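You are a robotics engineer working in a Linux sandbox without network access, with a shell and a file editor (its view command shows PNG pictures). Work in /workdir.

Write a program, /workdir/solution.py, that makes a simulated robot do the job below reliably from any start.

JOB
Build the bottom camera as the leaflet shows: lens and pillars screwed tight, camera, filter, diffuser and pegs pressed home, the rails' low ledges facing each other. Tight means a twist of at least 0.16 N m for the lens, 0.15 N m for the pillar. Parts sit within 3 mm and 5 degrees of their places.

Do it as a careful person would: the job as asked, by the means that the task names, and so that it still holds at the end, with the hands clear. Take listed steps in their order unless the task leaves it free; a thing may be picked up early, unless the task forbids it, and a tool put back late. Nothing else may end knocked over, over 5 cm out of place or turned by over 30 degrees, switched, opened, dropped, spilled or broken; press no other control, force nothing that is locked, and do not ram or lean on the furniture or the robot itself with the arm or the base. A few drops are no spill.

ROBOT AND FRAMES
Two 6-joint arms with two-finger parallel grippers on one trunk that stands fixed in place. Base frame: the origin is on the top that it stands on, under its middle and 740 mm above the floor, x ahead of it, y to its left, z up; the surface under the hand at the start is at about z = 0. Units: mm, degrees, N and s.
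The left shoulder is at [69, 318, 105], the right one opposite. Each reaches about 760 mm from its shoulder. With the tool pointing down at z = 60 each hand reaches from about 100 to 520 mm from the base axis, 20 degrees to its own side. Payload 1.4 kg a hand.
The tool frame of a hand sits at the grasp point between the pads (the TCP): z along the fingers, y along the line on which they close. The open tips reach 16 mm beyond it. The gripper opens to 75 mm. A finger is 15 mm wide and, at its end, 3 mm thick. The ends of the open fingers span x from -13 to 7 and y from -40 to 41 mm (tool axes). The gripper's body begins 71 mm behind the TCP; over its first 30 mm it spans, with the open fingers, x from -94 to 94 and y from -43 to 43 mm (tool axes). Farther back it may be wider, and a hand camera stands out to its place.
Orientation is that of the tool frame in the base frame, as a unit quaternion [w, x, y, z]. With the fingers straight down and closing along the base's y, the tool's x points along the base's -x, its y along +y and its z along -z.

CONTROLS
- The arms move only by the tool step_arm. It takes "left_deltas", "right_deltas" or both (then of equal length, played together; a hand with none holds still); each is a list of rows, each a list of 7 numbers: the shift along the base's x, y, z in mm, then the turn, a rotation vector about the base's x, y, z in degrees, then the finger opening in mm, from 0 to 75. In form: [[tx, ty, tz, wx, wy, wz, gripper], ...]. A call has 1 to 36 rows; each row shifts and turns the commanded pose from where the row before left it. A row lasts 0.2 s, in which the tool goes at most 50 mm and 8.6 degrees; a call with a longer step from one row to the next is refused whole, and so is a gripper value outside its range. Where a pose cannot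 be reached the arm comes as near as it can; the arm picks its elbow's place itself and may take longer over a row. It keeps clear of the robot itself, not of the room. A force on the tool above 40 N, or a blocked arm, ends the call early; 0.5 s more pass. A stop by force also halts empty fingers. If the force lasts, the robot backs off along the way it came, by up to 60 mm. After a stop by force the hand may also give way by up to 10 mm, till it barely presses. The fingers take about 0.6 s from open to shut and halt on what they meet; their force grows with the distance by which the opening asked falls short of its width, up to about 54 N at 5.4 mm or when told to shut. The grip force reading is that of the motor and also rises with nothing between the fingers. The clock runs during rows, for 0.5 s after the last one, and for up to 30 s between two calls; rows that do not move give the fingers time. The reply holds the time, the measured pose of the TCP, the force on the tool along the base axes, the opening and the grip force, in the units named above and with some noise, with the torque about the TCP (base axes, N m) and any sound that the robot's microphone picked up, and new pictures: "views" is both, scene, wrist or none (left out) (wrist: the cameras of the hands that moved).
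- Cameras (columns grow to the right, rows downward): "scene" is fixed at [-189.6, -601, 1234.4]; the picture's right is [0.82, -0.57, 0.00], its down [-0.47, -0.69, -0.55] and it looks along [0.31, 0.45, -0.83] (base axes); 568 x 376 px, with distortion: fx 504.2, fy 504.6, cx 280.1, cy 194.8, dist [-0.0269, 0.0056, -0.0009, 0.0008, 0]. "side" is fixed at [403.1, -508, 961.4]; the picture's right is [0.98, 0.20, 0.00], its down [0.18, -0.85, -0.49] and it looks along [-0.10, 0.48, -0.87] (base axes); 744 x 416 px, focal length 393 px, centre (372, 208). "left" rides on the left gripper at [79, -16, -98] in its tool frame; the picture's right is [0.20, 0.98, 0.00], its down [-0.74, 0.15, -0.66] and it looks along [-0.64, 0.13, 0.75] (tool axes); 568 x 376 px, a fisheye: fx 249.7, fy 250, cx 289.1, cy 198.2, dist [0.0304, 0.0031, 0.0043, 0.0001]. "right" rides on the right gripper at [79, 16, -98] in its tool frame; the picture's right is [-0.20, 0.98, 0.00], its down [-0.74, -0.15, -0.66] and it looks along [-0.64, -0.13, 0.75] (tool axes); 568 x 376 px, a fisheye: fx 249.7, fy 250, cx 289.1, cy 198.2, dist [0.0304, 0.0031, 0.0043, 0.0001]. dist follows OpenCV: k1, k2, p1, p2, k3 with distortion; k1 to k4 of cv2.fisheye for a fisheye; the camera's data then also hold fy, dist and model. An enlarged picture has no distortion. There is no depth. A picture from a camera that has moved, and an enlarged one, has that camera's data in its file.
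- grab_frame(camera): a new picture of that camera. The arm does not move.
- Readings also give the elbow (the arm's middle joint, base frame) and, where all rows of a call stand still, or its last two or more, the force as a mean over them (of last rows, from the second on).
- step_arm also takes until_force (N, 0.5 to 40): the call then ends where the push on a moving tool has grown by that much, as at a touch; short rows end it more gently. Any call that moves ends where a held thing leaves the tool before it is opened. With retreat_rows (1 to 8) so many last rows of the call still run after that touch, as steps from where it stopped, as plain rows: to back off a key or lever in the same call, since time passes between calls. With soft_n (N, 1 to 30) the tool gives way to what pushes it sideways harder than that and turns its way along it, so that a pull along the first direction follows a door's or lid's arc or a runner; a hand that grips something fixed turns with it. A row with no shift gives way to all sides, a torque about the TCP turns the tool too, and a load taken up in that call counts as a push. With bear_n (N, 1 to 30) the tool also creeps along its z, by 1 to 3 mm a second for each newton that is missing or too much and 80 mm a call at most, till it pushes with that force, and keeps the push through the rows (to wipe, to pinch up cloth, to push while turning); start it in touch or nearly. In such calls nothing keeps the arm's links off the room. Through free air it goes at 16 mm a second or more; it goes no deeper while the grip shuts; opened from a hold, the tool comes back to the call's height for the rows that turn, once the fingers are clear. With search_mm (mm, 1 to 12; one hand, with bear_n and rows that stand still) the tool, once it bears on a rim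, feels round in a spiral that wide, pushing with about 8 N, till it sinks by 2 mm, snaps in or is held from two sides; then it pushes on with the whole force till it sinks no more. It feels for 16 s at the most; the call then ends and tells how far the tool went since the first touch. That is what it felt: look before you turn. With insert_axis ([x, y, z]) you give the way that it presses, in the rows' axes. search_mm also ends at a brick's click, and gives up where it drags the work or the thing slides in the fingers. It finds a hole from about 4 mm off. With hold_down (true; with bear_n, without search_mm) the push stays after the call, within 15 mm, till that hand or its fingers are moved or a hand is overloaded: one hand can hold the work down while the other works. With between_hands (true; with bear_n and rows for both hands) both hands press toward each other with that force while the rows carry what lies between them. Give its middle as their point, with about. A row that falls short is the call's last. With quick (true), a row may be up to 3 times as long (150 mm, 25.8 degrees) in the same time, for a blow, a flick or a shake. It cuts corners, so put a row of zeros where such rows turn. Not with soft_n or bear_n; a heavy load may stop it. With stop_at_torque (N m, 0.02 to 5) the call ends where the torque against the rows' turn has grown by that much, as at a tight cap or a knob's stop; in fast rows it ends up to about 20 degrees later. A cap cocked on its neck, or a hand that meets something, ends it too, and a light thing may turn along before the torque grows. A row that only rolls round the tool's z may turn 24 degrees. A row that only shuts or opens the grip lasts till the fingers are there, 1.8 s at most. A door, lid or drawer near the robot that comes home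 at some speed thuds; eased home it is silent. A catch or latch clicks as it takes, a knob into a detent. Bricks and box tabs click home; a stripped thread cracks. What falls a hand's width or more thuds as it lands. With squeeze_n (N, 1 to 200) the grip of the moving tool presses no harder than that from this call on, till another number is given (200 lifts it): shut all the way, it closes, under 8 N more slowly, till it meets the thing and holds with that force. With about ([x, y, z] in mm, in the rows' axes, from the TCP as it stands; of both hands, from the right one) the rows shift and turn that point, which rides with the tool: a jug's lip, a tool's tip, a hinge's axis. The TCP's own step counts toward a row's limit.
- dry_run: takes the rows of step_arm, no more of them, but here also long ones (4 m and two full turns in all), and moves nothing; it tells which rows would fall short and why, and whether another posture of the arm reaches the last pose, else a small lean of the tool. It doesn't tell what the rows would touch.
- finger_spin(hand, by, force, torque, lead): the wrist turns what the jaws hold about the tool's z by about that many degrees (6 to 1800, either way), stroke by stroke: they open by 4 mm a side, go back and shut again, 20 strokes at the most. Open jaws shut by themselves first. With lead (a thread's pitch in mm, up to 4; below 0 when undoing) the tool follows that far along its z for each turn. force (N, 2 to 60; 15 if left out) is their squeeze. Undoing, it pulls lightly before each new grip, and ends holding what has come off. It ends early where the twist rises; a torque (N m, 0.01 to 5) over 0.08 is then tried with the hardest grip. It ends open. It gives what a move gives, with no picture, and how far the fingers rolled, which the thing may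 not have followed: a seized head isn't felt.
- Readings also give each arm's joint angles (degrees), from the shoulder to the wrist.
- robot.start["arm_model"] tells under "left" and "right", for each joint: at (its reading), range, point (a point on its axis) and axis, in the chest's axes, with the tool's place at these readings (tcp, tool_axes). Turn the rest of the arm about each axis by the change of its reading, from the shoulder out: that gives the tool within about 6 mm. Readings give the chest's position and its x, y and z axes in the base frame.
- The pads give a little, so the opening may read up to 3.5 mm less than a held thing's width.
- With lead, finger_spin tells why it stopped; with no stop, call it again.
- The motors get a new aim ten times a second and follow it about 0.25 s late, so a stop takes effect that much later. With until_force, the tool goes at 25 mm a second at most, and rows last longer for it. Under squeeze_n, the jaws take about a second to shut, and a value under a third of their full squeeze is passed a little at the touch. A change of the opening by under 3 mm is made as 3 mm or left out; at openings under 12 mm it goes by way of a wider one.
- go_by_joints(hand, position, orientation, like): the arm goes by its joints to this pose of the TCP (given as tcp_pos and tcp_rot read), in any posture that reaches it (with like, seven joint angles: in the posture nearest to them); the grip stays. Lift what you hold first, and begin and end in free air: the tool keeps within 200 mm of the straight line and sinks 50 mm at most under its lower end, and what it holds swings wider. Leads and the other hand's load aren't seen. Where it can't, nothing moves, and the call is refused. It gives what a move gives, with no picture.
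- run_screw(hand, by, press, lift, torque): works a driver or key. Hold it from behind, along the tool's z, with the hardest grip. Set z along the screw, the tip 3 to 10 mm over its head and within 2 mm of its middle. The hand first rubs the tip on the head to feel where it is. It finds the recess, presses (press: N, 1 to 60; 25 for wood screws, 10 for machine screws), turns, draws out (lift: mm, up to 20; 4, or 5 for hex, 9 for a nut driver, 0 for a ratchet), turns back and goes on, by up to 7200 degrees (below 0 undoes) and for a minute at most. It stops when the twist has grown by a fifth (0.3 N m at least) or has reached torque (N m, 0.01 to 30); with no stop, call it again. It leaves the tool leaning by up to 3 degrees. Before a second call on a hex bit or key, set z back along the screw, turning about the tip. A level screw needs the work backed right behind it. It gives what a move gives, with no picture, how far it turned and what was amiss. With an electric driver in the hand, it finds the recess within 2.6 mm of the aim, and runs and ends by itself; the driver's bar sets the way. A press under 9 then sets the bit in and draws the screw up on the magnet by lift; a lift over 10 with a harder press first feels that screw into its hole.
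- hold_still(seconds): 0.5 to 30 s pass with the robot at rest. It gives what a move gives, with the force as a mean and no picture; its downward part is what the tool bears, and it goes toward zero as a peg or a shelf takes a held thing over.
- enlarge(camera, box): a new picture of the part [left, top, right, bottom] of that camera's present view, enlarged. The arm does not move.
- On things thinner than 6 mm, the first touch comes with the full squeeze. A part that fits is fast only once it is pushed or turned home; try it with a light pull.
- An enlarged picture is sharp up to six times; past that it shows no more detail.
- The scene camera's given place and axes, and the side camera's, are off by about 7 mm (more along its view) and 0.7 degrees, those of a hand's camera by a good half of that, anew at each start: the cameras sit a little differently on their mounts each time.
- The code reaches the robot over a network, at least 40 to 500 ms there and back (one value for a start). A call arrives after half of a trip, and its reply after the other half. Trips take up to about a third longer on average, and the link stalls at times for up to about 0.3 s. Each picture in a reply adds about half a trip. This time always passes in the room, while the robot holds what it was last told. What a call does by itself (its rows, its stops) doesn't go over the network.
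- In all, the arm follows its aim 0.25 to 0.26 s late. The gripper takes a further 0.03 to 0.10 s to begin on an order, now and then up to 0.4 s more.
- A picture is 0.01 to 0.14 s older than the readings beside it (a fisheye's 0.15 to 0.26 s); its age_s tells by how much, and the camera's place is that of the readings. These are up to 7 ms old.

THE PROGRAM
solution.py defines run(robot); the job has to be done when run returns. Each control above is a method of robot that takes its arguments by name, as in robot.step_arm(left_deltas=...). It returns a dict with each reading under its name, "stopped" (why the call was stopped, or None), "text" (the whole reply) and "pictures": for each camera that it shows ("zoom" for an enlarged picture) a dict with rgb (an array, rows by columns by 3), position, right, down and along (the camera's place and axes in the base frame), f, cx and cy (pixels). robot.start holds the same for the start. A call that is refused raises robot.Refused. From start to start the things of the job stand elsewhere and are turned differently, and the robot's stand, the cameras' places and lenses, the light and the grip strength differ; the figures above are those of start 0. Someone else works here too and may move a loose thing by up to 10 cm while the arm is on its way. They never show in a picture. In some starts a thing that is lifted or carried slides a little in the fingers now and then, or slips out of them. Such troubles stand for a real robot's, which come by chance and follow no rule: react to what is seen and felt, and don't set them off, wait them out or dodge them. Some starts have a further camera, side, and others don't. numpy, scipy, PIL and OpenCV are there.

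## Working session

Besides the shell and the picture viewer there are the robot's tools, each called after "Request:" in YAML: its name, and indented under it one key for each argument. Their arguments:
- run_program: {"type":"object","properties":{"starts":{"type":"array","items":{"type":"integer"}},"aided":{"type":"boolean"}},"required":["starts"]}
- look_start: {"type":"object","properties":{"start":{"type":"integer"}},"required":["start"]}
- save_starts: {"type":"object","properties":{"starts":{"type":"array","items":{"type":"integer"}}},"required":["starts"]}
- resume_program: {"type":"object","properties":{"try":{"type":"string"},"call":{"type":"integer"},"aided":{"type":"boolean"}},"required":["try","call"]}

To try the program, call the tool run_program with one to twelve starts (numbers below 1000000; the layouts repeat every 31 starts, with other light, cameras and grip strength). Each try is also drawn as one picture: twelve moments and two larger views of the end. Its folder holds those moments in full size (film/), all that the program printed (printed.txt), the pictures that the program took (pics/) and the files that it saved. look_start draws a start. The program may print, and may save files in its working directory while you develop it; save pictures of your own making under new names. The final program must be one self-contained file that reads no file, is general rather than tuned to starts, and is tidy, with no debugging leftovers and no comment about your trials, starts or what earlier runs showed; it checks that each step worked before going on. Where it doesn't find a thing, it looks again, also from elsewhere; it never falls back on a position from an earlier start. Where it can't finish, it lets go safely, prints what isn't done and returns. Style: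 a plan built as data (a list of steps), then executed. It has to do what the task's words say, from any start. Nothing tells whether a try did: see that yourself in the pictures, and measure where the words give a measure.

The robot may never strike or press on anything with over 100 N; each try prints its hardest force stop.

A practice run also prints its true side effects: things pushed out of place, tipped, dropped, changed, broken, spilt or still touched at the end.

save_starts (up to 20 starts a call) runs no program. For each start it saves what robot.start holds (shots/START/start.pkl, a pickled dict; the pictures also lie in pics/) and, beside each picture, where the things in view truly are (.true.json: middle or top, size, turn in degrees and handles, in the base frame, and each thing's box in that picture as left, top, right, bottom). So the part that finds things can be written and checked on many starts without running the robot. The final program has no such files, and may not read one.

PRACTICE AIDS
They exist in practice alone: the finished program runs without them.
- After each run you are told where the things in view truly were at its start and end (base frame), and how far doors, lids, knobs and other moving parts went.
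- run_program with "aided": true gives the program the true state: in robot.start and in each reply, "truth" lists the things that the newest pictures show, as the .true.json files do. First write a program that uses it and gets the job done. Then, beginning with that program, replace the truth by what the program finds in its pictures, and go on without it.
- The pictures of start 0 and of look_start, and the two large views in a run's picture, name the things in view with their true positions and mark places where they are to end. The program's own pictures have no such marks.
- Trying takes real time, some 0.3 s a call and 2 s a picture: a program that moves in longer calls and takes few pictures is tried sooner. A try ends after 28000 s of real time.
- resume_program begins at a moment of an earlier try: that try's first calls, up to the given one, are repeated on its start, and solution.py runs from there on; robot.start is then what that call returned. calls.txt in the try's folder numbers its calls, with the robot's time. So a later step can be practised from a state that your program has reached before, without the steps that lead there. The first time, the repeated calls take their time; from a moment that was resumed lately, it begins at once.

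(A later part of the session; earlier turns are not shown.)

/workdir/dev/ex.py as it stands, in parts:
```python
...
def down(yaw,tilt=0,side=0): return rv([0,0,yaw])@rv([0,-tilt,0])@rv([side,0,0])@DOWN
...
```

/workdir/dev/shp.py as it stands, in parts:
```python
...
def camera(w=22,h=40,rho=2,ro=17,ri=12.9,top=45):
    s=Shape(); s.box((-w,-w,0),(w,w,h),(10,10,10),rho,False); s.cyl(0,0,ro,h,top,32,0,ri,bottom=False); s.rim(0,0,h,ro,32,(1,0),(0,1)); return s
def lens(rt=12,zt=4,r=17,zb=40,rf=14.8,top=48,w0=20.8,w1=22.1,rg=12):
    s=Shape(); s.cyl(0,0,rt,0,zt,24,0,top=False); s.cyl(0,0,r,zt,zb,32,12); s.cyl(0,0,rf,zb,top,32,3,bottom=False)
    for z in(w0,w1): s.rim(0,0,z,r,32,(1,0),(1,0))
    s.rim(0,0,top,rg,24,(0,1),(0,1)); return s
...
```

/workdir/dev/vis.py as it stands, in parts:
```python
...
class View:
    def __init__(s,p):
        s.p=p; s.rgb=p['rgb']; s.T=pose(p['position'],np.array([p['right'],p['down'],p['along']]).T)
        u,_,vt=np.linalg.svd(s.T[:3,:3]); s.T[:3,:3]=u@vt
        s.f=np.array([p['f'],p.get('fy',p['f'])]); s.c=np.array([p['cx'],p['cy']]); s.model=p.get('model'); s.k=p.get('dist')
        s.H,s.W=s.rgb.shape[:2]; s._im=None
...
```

View /workdir/pics/m.png

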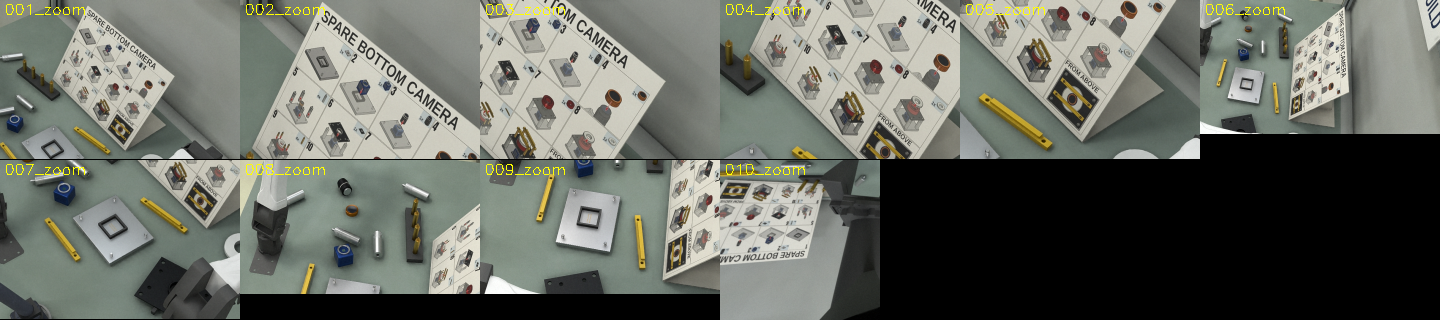

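```bash
mkdir -p /workdir/dev/src; cd /workdir/dev/src; cat > 1_geo.py <<'E'
"""Builds the bottom camera with two arms, guided by the cameras on their hands.

One Kalman filter holds the errors of both arms and the pose of every part; it is fed by fitting
the edges of part models to pictures. A planner picks hand, grasp and path, and sets a part down
on the way where it has to be turned or passed to the other hand. PLAN lists the steps.
Units are mm, degrees, N and s; poses are 4x4 matrices in the robot's base frame.
"""
import itertools
from dataclasses import dataclass, field

import cv2
import numpy as np
from numpy.linalg import inv, norm
from scipy.spatial.transform import Rotation

EX, EY, EZ = np.eye(3)
CORNERS = [(1, 1), (1, -1), (-1, -1), (-1, 1)]
RANDOM = np.random.default_rng(0)


class Trouble(Exception):
    """An action did not have the effect that it should have had."""


# ---------------------------------------------------------------- rigid motions

def pose(shift=(0, 0, 0), turn=(0, 0, 0)):
    """Pose(s) from a shift and a rotation vector."""
    shift, turn = np.broadcast_arrays(np.asarray(shift, float), np.asarray(turn, float))
    T = np.zeros(shift.shape[:-1] + (4, 4))
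    R = Rotation.from_rotvec(turn.reshape(-1, 3).copy(), degrees=True).as_matrix()
    T[..., :3, :3], T[..., :3, 3], T[..., 3, 3] = R.reshape(shift.shape + (3,)), shift, 1
    return T


def turned(axis, angle):
    return pose(turn=np.multiply.outer(angle, axis))


def raised(T, height):
    return pose(np.multiply.outer(height, EZ)) @ T


def motion(d):
    return pose(d[..., :3], d[..., 3:])


def twist(T):
    """The inverse of motion()."""
    return np.r_[T[:3, 3], Rotation.from_matrix(T[:3, :3]).as_rotvec(degrees=True)]


def difference(A, B):
    """Shift and turn, in the outer axes, that lead from B to A."""
    return np.r_[A[:3, 3] - B[:3, 3], twist(A @ inv(B))[3:]]


def nudged(T, d):
    """The inverse of difference()."""
    return pose(T[:3, 3] + d[..., :3], d[..., 3:]) @ pose(-T[:3, 3]) @ T


def apply(T, points):
    if T.ndim == 2:
        return points @ T[:3, :3].T + T[:3, 3]
    return points @ T[:, :3, :3].transpose(0, 2, 1) + T[:, None, :3, 3]


def adjoint(T):
    """Maps a small motion of frame T to the same motion of the outer frame."""
    A = np.zeros((6, 6))
    A[:3, :3] = A[3:, 3:] = T[:3, :3]
    A[:3, 3:] = np.radians(np.cross(T[:3, 3], T[:3, :3].T).T)
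    return A


def from_axes(origin, *axes):
    T = pose(origin)
    T[:3, :3] = Rotation.from_matrix(np.transpose(axes)).as_matrix()
    return T


def lean(T):
    """Angle between a pose's z axis and the outer z axis."""
    return np.degrees(np.arccos(np.clip(T[..., 2, 2], -1, 1)))


def unit(v):
    return v / (norm(v, axis=-1, keepdims=True) + 1e-12)


E
cat > 2_shape.py <<'E'
# ---------------------------------------------------------------- shapes

class Shape:
    """Solids, for clearance and for what hides what, and edges, for fitting to pictures.

    An edge sample holds a point, its direction, the normals and widths of the two faces that
    meet there, its rounding, and whether it also shows when it is not part of the outline."""

    def __init__(self):
        self.solids, self.samples, self.cones = [], np.zeros((0, 16)), []

    def edge(self, points, along, a, b, rounding=0, widths=(99, 99), crease=True):
        columns = [np.broadcast_to(v, (len(points), len(np.atleast_2d(v)[0])))
                   for v in (points, along, a, b, (rounding, *widths, crease))]
        self.samples = np.vstack([self.samples, np.hstack(columns)])

    def line(self, start, end, a, b, spacing=5, **options):
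        span = np.subtract(end, start)
        count = int(np.clip(norm(span) / spacing, 3, 24))
        points = start + np.outer((np.arange(count) + 0.5) / count * 0.92 + 0.04, span)
        self.edge(points, unit(span), a, b, **options)

    def rim(self, centre, radius, a, b, rounding=0, **options):
        """A circular edge; the normals a and b are given as (outward, upward)."""
        count = int(np.clip(2 * radius, 12, 56))
        out = turned(EZ, (np.arange(count) + 0.5) * 360 / count)[:, :3, 0]
        a, b = out * a[0] + EZ * a[1], out * b[0] + EZ * b[1]
        points = centre + radius * out - rounding * (a + b)
        self.edge(points, np.cross(EZ, out), a, b, rounding, **options)

    def solid(self, low, high, is_round=False, bore=0):
        centre, half = np.add(high, low) / 2, np.subtract(high, low) / 2
        self.solids.append((centre, half, is_round, bore))
        return self

    def box(self, low, high, rounding=0, crease=True):
        self.solid(np.add(low, 0.3 * rounding), np.subtract(high, 0.3 * rounding))
        centre, half, axes = np.add(high, low) / 2, np.subtract(high, low) / 2, np.eye(3)
        for i, (a, b) in itertools.product(range(3), CORNERS):
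            j, k = (i + 1) % 3, (i + 2) % 3
            middle = centre + (a * axes[j] + b * axes[k]) * (half - rounding)
            reach = axes[i] * (half - rounding)
            self.line(middle - reach, middle + reach, a * axes[j], b * axes[k], rounding=rounding,
                      widths=(2 * half[k], 2 * half[j]), crease=crease)

    def cylinder(self, radius, z0, z1, at=(0, 0), top_radius=None, bore=0, ends=(-1, 1), **options):
        """A cylinder, cone or tube along z; ends tells which of its rims can be seen."""
        radii = {-1: radius, 1: top_radius or radius}
        rounding = options.get("rounding", 0)
        half = min(radii.values()) - 0.3 * rounding
        self.solid((*np.subtract(at, half), z0), (*np.add(at, half), z1 - 0.3 * rounding), True, bore)
        for end in ends:
            centre, widths = (*at, z1 if end > 0 else z0), (z1 - z0, radii[end] - bore)
            self.rim(centre, radii[end], (1, 0), (0, end), widths=widths, **options)
            if bore:
                self.rim(centre, bore, (-1, 0), (0, end), widths=widths)
        self.cones.append((at, radius, radii[1], z0 + rounding, z1 - rounding))

    def bounds(self):
        """Centre and radius of a ball that holds the shape."""
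        ends = np.array([c + s * half for c, half, _, _ in self.solids for s in (-1, 1)])
        return (ends.max(0) + ends.min(0)) / 2, norm(np.ptp(ends, axis=0)) / 2

    def edges(self, eye, focal):
        """Points and directions of the edges that show from eye."""
        points, along, a, b = (self.samples[:, i:i + 3] for i in (0, 3, 6, 9))
        rounding, width_a, width_b, crease = self.samples[:, 12:].T
        sight, distance = unit(eye - points), norm(eye - points, axis=1)
        face_a, face_b = (a * sight).sum(1), (b * sight).sum(1)
        outline = face_a * face_b < 0
        across = unit(np.cross(sight, along))
        across *= np.sign((across * (a + b)).sum(1))[:, None]
        points = points + rounding[:, None] * np.where(outline[:, None], across, unit(a + b))
        distinct = np.minimum(face_a * width_a, face_b * width_b) * focal / distance > 3
        shown = outline | (distinct & (crease > 0))
        points, along = [points[shown]], [along[shown]]
        for at, r0, r1, z0, z1 in self.cones:
            offset, slope = eye[:2] - at, (r1 - r0) / (z1 - z0)
            cosine = (r0 + (eye[2] - z0) * slope) / norm(offset)
            count = int(np.clip((z1 - z0) / 2.5, 2, 24))
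            rise = (z1 - z0) * ((np.arange(count) + 0.5) / count * 0.9 + 0.05)
            for side in (-1, 1) if abs(cosine) < 1 else ():
                angle = np.arctan2(offset[1], offset[0]) + side * np.arccos(cosine)
                out = np.array([np.cos(angle), np.sin(angle), 0])
                points.append((*at, z0) + r0 * out + np.outer(rise, EZ + slope * out))
                along.append(np.tile(EZ + slope * out, (count, 1)))
        points, along = np.vstack(points), np.vstack(along)
        shown = ~self.hides(eye, points)
        return points[shown], along[shown]

    def hides(self, eye, points, margin=-0.15):
        """Which points lie behind the shape, grown by margin, as seen from eye."""
        rays = points - eye + 1e-9
        hidden = np.zeros(len(points), bool)
        for centre, half, is_round, bore in self.solids:
            start = eye - centre
            low, high = (-half - margin - start) / rays, (half + margin - start) / rays
            enter = np.minimum(low, high).max(1).clip(0)
            leave = np.maximum(low, high).min(1).clip(None, 1)
            if is_round:
                square = (rays[:, :2] ** 2).sum(1)
                nearest = -rays[:, :2] @ start[:2] / square
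                miss = start[:2] @ start[:2] / square - nearest ** 2
                outer, inner = (np.sqrt((r * r / square - miss).clip(0))
                                for r in (half[0] + margin, max(bore - margin, 0)))
                enter, leave = np.maximum(enter, nearest - outer), np.minimum(leave, nearest + outer)
                leave[(enter > nearest - inner) & (leave < nearest + inner)] = -1
            hidden |= enter < leave
        return hidden

    def balls(self):
        """Rows of centre and radius that roughly fill the shape."""
        rows = []
        for centre, half, is_round, _ in self.solids:
            radius = min(half.min(), 13)
            steps = [np.linspace(radius - h, h - radius, int((h - radius) / 6 + 1.9)) for h in half]
            grid = np.array(list(itertools.product(*steps)))
            if is_round:
                grid = grid[norm(grid[:, :2], axis=1) <= half[0] - radius + 3]
            rows.append(np.c_[centre + grid, np.full(len(grid), radius)])
        return np.vstack(rows)


class Fingers(Shape):
    """The gripper at one opening, in the tool frame."""

    # A finger's cross-sections: z, least x, greatest x, thickness.
    SECTIONS = np.array([(-71, -92, 14, 25), (-54, -88, 11, 25), (-40, -55, 10, 18),
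                         (-15, -29, 8, 8), (0, -17, 7, 5), (14, -5, 7, 3)], float)
    OUTER = np.array([(6.24, 3.0, 11.3), (6.41, 7.56, -15.13), (6.51, 23.65, -53.94)])
    INNER = np.array([(6.8, -0.08, 11.95), (-4.61, -0.04, 12.29), (-17.49, 0, -1.65)])
    # Balls round the gripper's body and the wrist.
    BODY = np.array([(x, y, -84, 17) for x in (-80, -54, -28, -2) for y in (-30, 0, 30)]
                    + [(-44, 0, z, 38) for z in (-115, -140, -166)] + [(25, 0, -125, 15)], float)

    def __init__(self, opening):
        super().__init__()
        self.opening = opening
        self.solid((-20, -opening / 2 - 20, -50), (10, opening / 2 + 20, 14))

    def edges(self, eye, focal):
        points, along = [], []
        for side in (-1, 1):
            inner_shows = side * eye[1] < self.opening / 2 - 3
            for corners in (self.OUTER, self.INNER)[:1 + inner_shows]:
                corners = (corners + EY * self.opening / 2) * (1, side, 1)
                for start, end in zip(corners, corners[1:]):
                    points.append(start + np.outer(np.linspace(0.08, 0.85, 14), end - start))
                    along.append(np.tile(unit(end - start), (14, 1)))
        return np.vstack(points), np.vstack(along)

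    def hides(self, eye, points, margin=0.7):
        z = np.arange(-70, 14.1, 3)
        least, greatest, thickness = (np.interp(z, *self.SECTIONS[:, [0, i]].T) for i in (1, 2, 3))
        rays = points - eye
        share = (z - eye[2]) / np.maximum(rays[:, 2:], 1e-3)
        x, y = eye[0] + share * rays[:, :1], eye[1] + share * rays[:, 1:2]
        depth = np.abs(y) - self.opening / 2
        finger = (x > least - margin) & (x < greatest + margin) \
            & (depth > -margin) & (depth < thickness + margin)
        body = (z < -58) & (x < 10) & (np.abs(y) < 75)
        return ((finger | body) & (share < 1)).any(1)

    def balls(self):
        rows = []
        for z in (14, 7, 0, -8, -17, -28, -40, -54, -68):
            least, greatest, thickness = (np.interp(z, *self.SECTIONS[:, [0, i]].T) for i in (1, 2, 3))
            radius = thickness / 2
            for x in np.linspace(least + radius, greatest - radius, 3 if z > -10 else 4):
                rows += [(x, side * (self.opening / 2 + radius), z, radius) for side in (-1, 1)]
        return np.array(rows)


def base_shape():
    shape = Shape()
    shape.box((-88, -70, 0), (88, 70, 14), rounding=1, crease=False)
    for a, b in CORNERS:
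        shape.cylinder(4, 14, 24.8, (72 * a, 54 * b), ends=())
        shape.cylinder(4, 24.8, 26, (72 * a, 54 * b), top_radius=2.8, ends=(1,))
    inner, outer, top = 22.65, 28.25, 23.2
    for side in turned(EZ, [0, 90, 180, 270]):
        out, across = side[:3, 0], side[:3, 1]
        ends = apply(side, np.array([(inner, -outer, 14), (outer, outer, top)]))
        shape.solid(ends.min(0), ends.max(0))
        for reach, normal in ((outer, out), (inner, -out)):
            for z, widths in ((14, (99, 99)), (top, (9, 5.6))):
                middle = out * reach + z * EZ
                shape.line(middle - across * reach, middle + across * reach, normal, EZ, widths=widths)
    return shape


def camera_shape():
    shape = Shape()
    shape.box((-22, -22, 0), (22, 22, 40), rounding=2, crease=False)
    shape.cylinder(17, 40, 45, bore=12.9, ends=(1,))
    shape.rim((0, 0, 40), 17, (1, 0), (0, 1))
    return shape


def lens_shape():
    shape = Shape()
    shape.cylinder(12, 0, 4, ends=(-1,))
    shape.cylinder(17, 4, 40)
    shape.cylinder(14.8, 40, 48, ends=(1,))
    for z in (20.8, 22.1):
        shape.rim((0, 0, z), 17, (1, 0), (1, 0))
    shape.rim((0, 0, 48), 12, (0, 1), (0, 1))
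    return shape


def filter_shape():
    shape = Shape()
    shape.cylinder(19, 0, 12, rounding=1, crease=False)
    shape.rim((0, 0, 12), 15, (0, 1), (0, 1))
    return shape


def pillar_shape():
    shape = Shape()
    shape.cylinder(13, 0, 80, rounding=0.7)
    shape.cylinder(3.6, 80, 90, ends=())
    shape.cylinder(3.6, 90, 93, top_radius=2.2, ends=(1,))
    return shape


def plate_shape():
    shape = Shape()
    shape.box((-84, -66, 0), (84, 66, 6))
    shape.cylinder(25, 6, 16, bore=21.3, ends=(1,))
    shape.rim((0, 0, 6), 25, (1, 0), (0, 1))
    for a, b in CORNERS:
        shape.rim((72 * a, 54 * b, 6), 4.6, (-1, 0), (0, 1))
        shape.rim((64 * a, 28 * b, 6), 4.4, (-1, 0), (0, 1))
    return shape


def light_shape():
    shape = Shape()
    shape.cylinder(46, 0, 28, bore=26.2)
    return shape


def diffuser_shape():
    shape = Shape()
    shape.cylinder(25.5, 0, 8, bore=21.5, ends=(-1,))
    shape.cylinder(46, 8, 16, bore=21.5)
    return shape


def peg_shape():
    shape = Shape()
    shape.cylinder(3.6, 0, 8, ends=())
    shape.cylinder(7, 8, 58, rounding=0.6, crease=False)
    shape.cylinder(3, 58, 63.6, ends=())
    shape.cylinder(3, 63.6, 67, top_radius=1.6, ends=(1,), crease=False)
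    return shape


def rail_shape():
    shape = Shape()
    shape.box((-78, -7, 0), (78, 7, 10))
    shape.box((-56, -2.5, 10), (56, 7, 16))
    for x in (-64, 64):
        shape.rim((x, 0, 10), 3.4, (-1, 0), (0, 1))
    return shape


class Obstacles:
    """The table and a set of posed shapes, asked for their distance from balls."""

    FAR = 30.0

    def __init__(self, posed_shapes):
        self.solids, boxes = [], []
        for T, shape in posed_shapes:
            for centre, half, is_round, bore in shape.solids:
                frame = T @ pose(centre)
                self.solids.append((inv(frame).astype(np.float32), half, is_round, bore))
                boxes.append(frame[:3, 3] + np.outer((-1, 1), np.abs(frame[:3, :3]) @ half))
        self.low, self.high = np.array(boxes).transpose(1, 0, 2)

    def gaps(self, points, radii, table=True):
        """For each row of balls, the least gap between them and anything."""
        gaps = np.full(len(points), self.FAR)
        if table:
            gaps = np.minimum(gaps, (points[..., 2] - radii).min(1))
        points, reach = points.astype(np.float32), radii.max() + self.FAR
        low, high = points.min(1)[:, None] - reach, points.max(1)[:, None] + reach
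        near = ((self.low < high) & (self.high > low)).all(2)
        for i in np.flatnonzero(near.any(0)):
            to_local, half, is_round, bore = self.solids[i]
            x, y, z = np.abs(apply(to_local, points[near[:, i]])).transpose(2, 0, 1)
            if is_round:
                radius = np.hypot(x, y)
                side = np.maximum(radius - half[0], bore - radius)
            else:
                side = np.maximum(x - half[0], y - half[1])
            gap = (np.maximum(side, z - half[2]) - radii).min(1)
            gaps[near[:, i]] = np.minimum(gaps[near[:, i]], gap)
        return gaps


E
cat > 3_vision.py <<'E'
# ---------------------------------------------------------------- estimation

class Unknown:
    """Six numbers of the filter's state: a pose within a parent, or six joint offsets."""

    def __init__(self, state, value, sigma, parent=None):
        self.state, self.value, self.parent = state, value, parent
        self.index = slice(len(state.covariance), len(state.covariance) + 6)
        state.unknowns.append(self)
        state.covariance = np.pad(state.covariance, (0, 6))
        self.loosen(sigma)

    def loosen(self, sigma, keep=1):
        """Keeps a share of the present uncertainty and adds to it."""
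        covariance = self.state.covariance
        covariance[self.index] *= keep
        covariance[:, self.index] *= keep
        covariance[self.index, self.index] += np.diag(np.square(sigma))

    def reset(self, value, sigma, parent=None):
        self.value, self.parent = value, parent
        self.loosen(sigma, keep=0)

    def nudge(self, d):
        self.value = self.value + d if self.value.ndim == 1 else nudged(self.value, d)

    @property
    def pose(self):
        return self.parent.pose @ self.value if self.parent else self.value

    def jacobian(self):
        """How the state moves this frame, as a motion of the base frame."""
        outer = self.parent.pose if self.parent else np.eye(4)
        J = self.parent.jacobian() if self.parent else np.zeros((6, len(self.state.covariance)))
        J[:, self.index] += adjoint(outer @ pose(self.value[:3, 3]))
        return J


class State:
    """An error-state Kalman filter."""

    def __init__(self):
        self.unknowns, self.covariance = [], np.zeros((0, 0))

    def relative(self, camera, part):
        """A part's pose in a camera, with Jacobian and covariance in the part's own axes."""
        J = adjoint(inv(part.pose)) @ (part.jacobian() - camera.jacobian())
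        return inv(camera.pose) @ part.pose, J, J @ self.covariance @ J.T

    def update(self, J, information, pull, noise):
        """Takes in the likelihood exp(pull.d - d.information.d / 2), blurred by noise, of d = J x."""
        blur = inv(np.eye(6) + information @ noise)
        information, pull, cross = blur @ information, blur @ pull, self.covariance @ J.T
        gain = cross @ inv(np.eye(6) + information @ J @ cross)
        self.covariance -= gain @ information @ cross.T
        self.covariance = (self.covariance + self.covariance.T) / 2
        change = gain @ pull
        for unknown in self.unknowns:
            unknown.nudge(change[unknown.index])


@dataclass
class Fit:
    """A shape's pose in a camera, as its edges in one picture tell it."""
    pose: np.ndarray
    quality: float      # share of the shape's edge points that lie on an edge in the picture
    count: int
    information: np.ndarray
    pull: np.ndarray
    surprise: float     # squared distance from the expected pose, in standard deviations


def contrast(gradient):
    grey = gradient.mean(-1, keepdims=True)
    return np.sqrt(grey[..., 0] ** 2 + 3 * ((gradient - grey) ** 2).sum(-1))


class View:
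    """One picture of a hand's camera, whole (fisheye) or enlarged (pinhole)."""

    def __init__(self, picture):
        self.rgb = picture["rgb"]
        self.size = np.array(self.rgb.shape[1::-1])
        self.focal = np.array([picture["f"], picture.get("fy", picture["f"])])
        self.centre = np.array([picture["cx"], picture["cy"]])
        self.fisheye = picture["dist"] if picture.get("model") == "fisheye" else None
        self.read_pose = from_axes(*(picture[key] for key in ("position", "right", "down", "along")))
        self.image = cv2.GaussianBlur(np.sqrt(self.rgb.astype(np.float32) * 160 + 400), (0, 0), 0.8)

    def pixels(self, points):
        if self.fisheye is None:
            return points[..., :2] / np.maximum(points[..., 2:], 1e-3) * self.focal + self.centre
        angle = np.arctan2(norm(points[..., :2], axis=-1), points[..., 2])
        bent = angle * np.polyval([*self.fisheye[::-1], 1], angle ** 2)
        return unit(points[..., :2]) * bent[..., None] * self.focal + self.centre

    def shows(self, points, border=4):
        uv = self.pixels(points)
        return (points[..., 2] > 20) & ((uv > border) & (uv < self.size - 1 - border)).all(-1)

    def project_edges(self, T, points, along):
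        """Pixels and pixel normals of edge points."""
        uv = self.pixels(apply(T, points))
        tangent = unit(self.pixels(apply(T, points + 0.1 * along)) - uv)
        return uv, tangent[..., ::-1] * (1, -1)

    def edge_jacobian(self, T, points, uv, normals):
        moved = self.pixels(apply(T @ motion(0.01 * np.eye(6)), points))
        return ((moved - uv) * normals).sum(-1).T / 0.01

    def edges_across(self, uv, normals, reach):
        """Offsets and strengths of the three clearest picture edges along each normal."""
        steps = np.arange(-reach - 2, reach + 3)
        lines = uv[:, None] + steps[:, None] * normals[:, None]
        sideways = normals[:, None, ::-1] * (1, -1)
        profile = sum(cv2.remap(self.image, (lines + k * sideways).astype(np.float32), None,
                                cv2.INTER_LINEAR, borderMode=cv2.BORDER_REPLICATE) for k in (-2, 0, 2))
        slope = contrast((profile[:, 2:] - profile[:, :-2]) / 6)
        before, here, after = slope[:, :-2], slope[:, 1:-1], slope[:, 2:]
        strength = np.where((here >= before) & (here > after) & (here > 1.2), here, 0)
        offset = steps[2:-2] + (before - after) / np.minimum(before - 2 * here + after, -1e-6) / 2
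        best = np.argsort(-strength, axis=1)[:, :3]
        return (np.take_along_axis(np.where(strength > 0, offset, 1e3), best, 1),
                np.take_along_axis(strength, best, 1))

    def edge_maps(self, scale):
        """Blurred maps of the edges of eight directions, in a picture scaled down."""
        image = cv2.resize(self.image, None, fx=scale, fy=scale, interpolation=cv2.INTER_AREA)
        dx, dy = cv2.Sobel(image, -1, 1, 0) / 8, cv2.Sobel(image, -1, 0, 1) / 8
        slopes = [contrast(dx * np.cos(a) + dy * np.sin(a)) for a in np.arange(8) * np.pi / 8]
        maps = np.array([np.clip((slopes[k] - slopes[k - 4] - 1) / 6, 0, 1) for k in range(8)], np.float32)
        maps = np.array([cv2.GaussianBlur(m, (0, 0), 1.2) for m in maps])
        maps[:, [0, -1]] = maps[:, :, [0, -1]] = 0
        return maps

    def search(self, T, covariance, points, along, spread):
        """A few poses near T that put the edge points on picture edges; a random search."""
        scale = min(1, max(5 / spread, 0.7 * norm(T[:3, 3]) / self.focal[0]))
        maps, root = self.edge_maps(scale), np.linalg.cholesky(covariance)
        pick = RANDOM.permutation(len(points))[:70]
        best = np.zeros((1, 6))
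        for count, width in ((1200, 1.2), (700, 0.4), (400, 0.15)):
            tried = best[RANDOM.integers(len(best), size=count)] + width * RANDOM.normal(size=(count, 6))
            tried[:len(best)] = best
            uv, normals = self.project_edges(T @ motion(tried @ root.T), points[pick], along[pick])
            direction = np.round(np.arctan2(normals[..., 1], normals[..., 0]) * 8 / np.pi).astype(int) % 8
            u, v = ((uv + 0.5) * scale).astype(int).clip(0, np.array(maps.shape[:0:-1]) - 1).transpose(2, 0, 1)
            score = maps[direction, v, u].mean(1) - 0.001 * (tried ** 2).sum(1)
            best = tried[np.argsort(-score)[:20]]
        return list(T @ motion(best[[0, 2, 8]] @ root.T)), 2.5 / scale

    def fit(self, shape, expected, covariance, hidden):
        """Fits a shape near an expected pose; hidden() masks points that other things cover."""
        def visible(T):
            points, along = shape.edges(inv(T)[:3, 3], self.focal[0])
            shown = self.shows(apply(T, points))
            shown[shown] = ~hidden(apply(T, points[shown]))
            return points[shown], along[shown]

        def refine(T, reach):
            for reach in np.ceil([reach + tolerance, reach / 2 + tolerance, 2 + tolerance]).astype(int):
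                points, along = visible(T)
                if len(points) < 12:
                    return None
                uv, normals = self.project_edges(T, points, along)
                offsets, strengths = self.edges_across(uv, normals, reach)
                J, so_far = self.edge_jacobian(T, points, uv, normals), twist(inv(expected) @ T)
                d, rows = np.zeros(6), np.arange(len(points))
                for width in np.geomspace(reach, max(reach / 4, tolerance), 5):
                    misses = (offsets - (J @ d)[:, None]) / width
                    weights = np.minimum(strengths / 6, 1) / (1 + misses ** 2) ** 2
                    chosen = weights.argmax(1)
                    weight, offset = weights[rows, chosen] / width ** 2, offsets[rows, chosen]
                    information, pull = J.T @ (J * weight[:, None]), J.T @ (weight * offset)
                    d = np.linalg.solve(information + prior, pull - prior @ so_far)
                T = T @ motion(d)
            on_edge = np.abs(offsets - (J @ d)[:, None]) < tolerance
            quality = (on_edge * np.minimum(strengths / 3, 1)).max(1).mean()
            return Fit(T, quality, len(points), information, pull + information @ so_far,
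                       (so_far + d) @ prior @ (so_far + d))

        points, along = visible(expected)
        if len(points) < 12:
            return None
        covariance = covariance + 0.01 * np.eye(6)
        prior = inv(covariance)
        tolerance = 0.6 + 0.12 * self.focal[0] / norm(expected[:3, 3])
        J = self.edge_jacobian(expected, points, *self.project_edges(expected, points, along))
        spread = np.sqrt(((J @ covariance) * J).sum(1).mean())
        fits = [refine(expected, min(2.5 * spread, 10))]
        if spread > 2.5:
            starts, reach = self.search(expected, covariance, points, along, spread)
            fits += [refine(T, reach) for T in starts]
        return max(filter(None, fits), key=lambda fit: fit.quality - 0.002 * fit.surprise, default=None)


E
cat > 4_arm.py <<'E'
# ---------------------------------------------------------------- arms

class Linkage:
    """Closed-form kinematics of one arm as its motors read it.

    Its six angles are: heading, upper arm's elevation, elbow, wrist pitch, wrist side tilt, roll."""

    def __init__(self, model, chest):
        joints = [i for i, axis in enumerate(model["axis"]) if any(axis)]
        points = np.array(model["point"])[joints] + chest
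        axes = unit(np.array(model["axis"])[joints])
        tool = from_axes(np.add(model["tcp"], chest), *model["tool_axes"])
        reach = np.linalg.lstsq(np.c_[axes[4], -axes[5]], points[5] - points[4], rcond=None)[0][0]
        wrist = points[4] + reach * axes[4]
        self.foot, self.wrist = points[0] * (1, 1, 0), apply(inv(tool), wrist)
        self.shoulder = np.array([norm((points[1] - points[0])[:2]), points[1, 2]])
        self.lengths = norm(np.diff([*points[1:4], wrist], axis=0), axis=1)
        jogged = pose(points) @ pose(turn=axes) @ pose(-points) @ tool
        signs = np.sign(np.diag(self.angles(jogged) - self.angles(tool)))
        travel = np.array(model["range"])[joints].T - np.array(model["at"])[joints]
        self.low, self.high = np.sort(self.angles(tool) + signs * travel, axis=0)

    def angles(self, T):
        """Inverse kinematics; NaN beyond the arm's length."""
        upper, fore, last = self.lengths
        R = T[..., :3, :3]
        x, y, z = np.moveaxis(T[..., :3, 3] + R @ self.wrist - self.foot, -1, 0)
        heading = np.arctan2(y, x)
        cos, sin = np.cos(heading)[..., None], np.sin(heading)[..., None]
        out, across = cos * R[..., 0, :] + sin * R[..., 1, :], cos * R[..., 1, :] - sin * R[..., 0, :]
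        pitch = np.arctan2(out[..., 2], -R[..., 2, 2])
        ahead = np.hypot(x, y) - last * np.sin(pitch) - self.shoulder[0]
        above = z + last * np.cos(pitch) - self.shoulder[1]
        span, slope = np.hypot(ahead, above), np.arctan2(above, ahead)
        with np.errstate(invalid="ignore"):
            a = slope + np.arccos((upper ** 2 + span ** 2 - fore ** 2) / (2 * upper * span))
            b = slope - np.arccos((fore ** 2 + span ** 2 - upper ** 2) / (2 * fore * span))
        side, roll = np.arcsin(across[..., 2].clip(-1, 1)), np.arctan2(across[..., 0], across[..., 1])
        return np.degrees(np.stack([heading, a, b - a, pitch - b, side, roll], -1))

    def joints(self, angles):
        """Places of shoulder, elbow, wrist pitch joint and wrist."""
        heading = np.radians(angles[..., :1])
        slopes = np.radians(np.cumsum(angles[..., 1:4], -1) - (0, 0, 90))
        ahead, above = (start + np.cumsum(np.insert(self.lengths * f(slopes), 0, 0, -1), -1)
                        for start, f in zip(self.shoulder, (np.cos, np.sin)))
        return self.foot + np.stack([ahead * np.cos(heading), ahead * np.sin(heading), above], -1)

    def tool(self, angles):
        """Forward kinematics."""
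        T = turned(EZ, angles[..., 0]) @ turned(EY, -angles[..., 1:4].sum(-1)) \
            @ turned(EX, angles[..., 4]) @ turned(EY, 180) @ turned(EZ, angles[..., 5])
        T[..., :3, 3] = self.joints(angles)[..., 3, :] - T[..., :3, :3] @ self.wrist
        return T

    def slack(self, angles):
        """Degrees left to the nearest joint limit, or to a stretched elbow."""
        room = np.minimum(angles - self.low, self.high - angles).min(-1)
        return np.nan_to_num(np.minimum(room, -angles[..., 2] - 20), nan=-99)


class Arm:
    """One arm with its hand and camera. Poses are true ones; angles are those of the motors."""

    DEAD_BAND = np.array([0.4, 0.8, 0.8, 0.7, 0.6, 0.6])     # what friction holds a joint back by
    LOCAL_ERROR = np.array([0.8, 0.8, 0.8, 0.25, 0.25, 0.25])
    FULL_SQUEEZE = 200

    def __init__(self, robot, side, state):
        self.robot, self.side, self.state = robot, side, state
        self.linkage = Linkage(robot.start["arm_model"][side], robot.start["chest position"])
        self.reply, self.held, self.grip = robot.start, None, 75.0
        self.aim = self.read_pose()
        self.angles = self.linkage.angles(self.aim)
        self.sag = np.zeros(6)
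        self.lens = View(robot.start["pictures"][side])
        self.read_camera = inv(self.aim) @ self.lens.read_pose
        self.mount = Unknown(state, pose(self.linkage.foot), (6, 6, 5, 1, 1, 2))
        self.offsets = Unknown(state, np.zeros(6), (0.1, 1.5, 1.5, 4, 3, 3))
        self.local = Unknown(state, np.eye(4), self.LOCAL_ERROR)
        self.camera_place = Unknown(state, self.read_camera, (8, 5, 8, 0.5, 0.5, 0.5), self)

    # The model

    def reading(self, name):
        return np.array(self.reply[f"{self.side}_{name}"])

    def read_pose(self):
        w, x, y, z = self.reading("tcp_rot")
        return pose(self.reading("tcp_pos"), Rotation.from_quat([x, y, z, w]).as_rotvec(degrees=True))

    def placing(self):
        return self.mount.value @ pose(-self.linkage.foot)

    def tool(self, angles):
        return self.placing() @ self.linkage.tool(angles + self.offsets.value) @ self.local.value

    def solve(self, T):
        return self.linkage.angles(inv(self.placing()) @ T @ inv(self.local.value)) - self.offsets.value

    @property
    def pose(self):
        return self.tool(self.angles)

    def jacobian(self):
        J, T = self.mount.jacobian(), self.pose
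        jogs = inv(T) @ self.tool(self.angles + 0.01 * np.eye(6))
        J[:, self.offsets.index] = adjoint(T) @ np.array([twist(jog) for jog in jogs]).T / 0.01
        J[:, self.local.index] = adjoint(T)
        return J

    def moved_to(self, read_pose):
        """Takes a new reading; what the model misses locally fades with the way gone."""
        angles = self.linkage.angles(read_pose)
        way = norm(angles - self.angles)
        keep = np.exp(-way / 40 - 0.06 * min(way, 1))
        self.local.value = motion(keep * twist(self.local.value))
        self.local.loosen(self.LOCAL_ERROR * np.sqrt(1 - keep ** 2), keep)
        self.angles = angles

    def limbs(self, angles):
        """Centres and radii of balls along the links."""
        joints = self.linkage.joints(angles + self.offsets.value)
        blend = np.array([np.interp(np.r_[0.4:2:0.2, 2, 2.5], range(4), row) for row in np.eye(4)]).T
        return apply(self.placing(), blend @ joints), np.full(len(blend), 42.0)

    def gaps(self, angles, obstacles, opening, load=None):
        """Least gaps of the fingers (with the balls of a load), and of the rest of the arm."""
        T, fingers = self.tool(angles), Fingers(opening).balls()
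        body = np.vstack([Fingers.BODY, (*apply(self.read_camera, -6 * EZ), 27)])
        near = obstacles.gaps(apply(T, fingers[:, :3]), fingers[:, 3], table=False)
        if load is not None:
            near = np.minimum(near, obstacles.gaps(apply(T, load[:, :3]), load[:, 3]))
        return near, np.minimum(obstacles.gaps(apply(T, body[:, :3]), body[:, 3]),
                                obstacles.gaps(*self.limbs(angles)))

    # Motion

    def call(self, control, **arguments):
        self.reply = getattr(self.robot, control)(**arguments)
        self.moved_to(self.read_pose())
        return self.reply

    def send(self, aims, **options):
        """Plays one row for each aim. Tells whether the call was cut short."""
        for first in range(0, len(aims), 36):
            rows = []
            for aim in aims[first:first + 36]:
                rows.append([*map(float, difference(aim, self.aim)), float(self.grip)])
                self.aim = aim
            if self.call("step_arm", **{f"{self.side}_deltas": rows}, **options)["stopped"]:
                self.aim = self.read_pose()
                return True
        return False

    def follow(self, way, speed=30, rest=0, **options):
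        """Moves the aim through joint postures, by at most speed mm a row, then rests."""
        aims, start = [], self.linkage.angles(self.aim)
        for end in np.clip(way, self.linkage.low + 0.2, self.linkage.high - 0.2):
            fine = self.linkage.tool(np.linspace(start, end, 9))
            steps = np.array([difference(b, a) for a, b in zip(fine, fine[1:])])
            rows = 8 * max(norm(steps[:, :3], axis=1).max() / speed, norm(steps[:, 3:], axis=1).max() / 8)
            rows = int(max(rows, np.abs(end - start).max() / 10)) + 1
            aims += list(self.linkage.tool(np.linspace(start, end, rows + 1)[1:]))
            start = end
        return self.send(aims + aims[-1:] * rest, **options)

    def straight(self, start, end):
        """Joint postures along a straight line, each joint leading by what friction takes."""
        d = difference(end, start)
        count = int(max(norm(d[:3]) / 12, norm(d[3:]) / 6)) + 1
        way = self.solve(nudged(start, np.outer(np.linspace(0, 1, count + 1), d)))
        if self.linkage.slack(way[1:]).min() < -2:
            raise Trouble("a straight move is out of reach")
        lead, leads = self.linkage.angles(self.aim) - self.angles - self.sag, []
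        for step in np.diff(way, axis=0):
            lead = np.where(np.abs(step) > 0.12, np.sign(step) * self.DEAD_BAND, lead)
            leads.append(lead.clip(-self.DEAD_BAND, self.DEAD_BAND))
        return way[1:] + leads + self.sag

    def glide(self, T, speed=12, **options):
        return self.follow(self.straight(self.pose, T), speed, **options)

    def settle(self, target, point=(0, 0, 0), rise=10, tolerance=0.8, tries=6):
        """Comes down on a pose until a point of the tool lies within tolerance of its place.

        Friction makes small moves jump, so each try backs off with all joints and comes anew."""
        goal, pivot = self.solve(target), pose(point)
        rocks = np.c_[np.tile(rise * EZ, (8, 1)), list(itertools.product((-3, 3), repeat=3))]
        backs = self.solve(nudged(target @ pivot, rocks) @ inv(pivot))
        play = np.nan_to_num(np.abs(backs - goal) / self.DEAD_BAND).min(1)
        best = np.argmax(play + self.linkage.slack(backs).clip(None, 2))
        if min(self.linkage.slack(goal), self.linkage.slack(backs[best])) < -1:
            raise Trouble("the place is out of reach")
        back = backs[best] - goal
        lead = -np.sign(back) * self.DEAD_BAND
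        for attempt in range(tries):
            aim = goal + self.sag + lead
            out = aim + back - 2 * lead
            if self.follow([out, out, aim + back / 2, aim], 15, rest=2):
                raise Trouble("the hand met something")
            self.sag = np.clip(self.sag + (goal - self.angles) * (0.5 if attempt else 0.8), -2, 2)
            miss = difference(self.pose @ pivot, target @ pivot)[:3]
            if norm(miss * (1, 1, 0.6)) < tolerance:
                break

    def set_grip(self, opening, squeeze=FULL_SQUEEZE):
        self.grip = min(opening, 75)
        self.send([self.aim] * 3, squeeze_n=squeeze)
        return float(self.reading("grip_width"))

    def picture(self, points=None):
        """The camera's whole view, or an enlarged part of it round the given points."""
        if points is None:
            view = View(self.robot.grab_frame(camera=self.side)["pictures"][self.side])
        else:
            uv = self.lens.pixels(apply(inv(self.camera_place.pose), points))
            half = np.clip(np.ptp(uv, axis=0).max() / 2 + 12, 60, 180)
            middle = np.clip((uv.min(0) + uv.max(0)) / 2, half, self.lens.size - half)
            box = [*map(float, middle - half), *map(float, middle + half)]
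            view = View(self.robot.enlarge(camera=self.side, box=box)["pictures"]["zoom"])
        self.moved_to(view.read_pose @ inv(self.read_camera))
        return view


E
cd /workdir; python - <<'E'
import pickle
st,rec=pickle.load(open('runs/007_start0/rec.pkl','rb'))
r=[x for x in rec if x[0]=='enlarge'][0][2]; print(r.keys(), {k:v for k,v in r['pictures']['zoom'].items() if k!='rgb'}); print(r['pictures']['zoom']['right'].tolist())
import json
for s in range(0,16,3):
    st=pickle.load(open(f'shots/{s}/start.pkl','rb')); print(st['chest position'], st['pictures']['left']['f'], st['pictures']['left']['dist'].tolist())
E
```

```text
dict_keys(['stopped', 'text', '2.56 times; it has an f, cx and cy of its own', 'truth', 'pictures']) {'position': array([127.6, 498.2, 186.5]), 'right': array([-0.9965,  0.0755,  0.0365]), 'down': array([0.0836, 0.8657, 0.4934]), 'along': array([ 0.0056,  0.4947, -0.8691]), 'f': 638.5, 'cx': 281.0, 'cy': 278.1, 'age_s': 0.178}
[-0.9965, 0.0755, 0.0365]
[0.2, 0.0, 104.8] 249.7 [0.0304, 0.0031, 0.0043, 0.0001]
[0.1, -0.1, 104.9] 249.7 [0.0304, 0.0031, 0.0043, 0.0001]
[0.2, -0.1, 105.0] 249.7 [0.0304, 0.0031, 0.0043, 0.0001]
[-0.1, -0.1, 105.1] 249.7 [0.0304, 0.0031, 0.0043, 0.0001]
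[0.0, 0.0, 105.0] 249.7 [0.0304, 0.0031, 0.0043, 0.0001]
[-0.1, -0.1, 104.9] 249.7 [0.0304, 0.0031, 0.0043, 0.0001]
```

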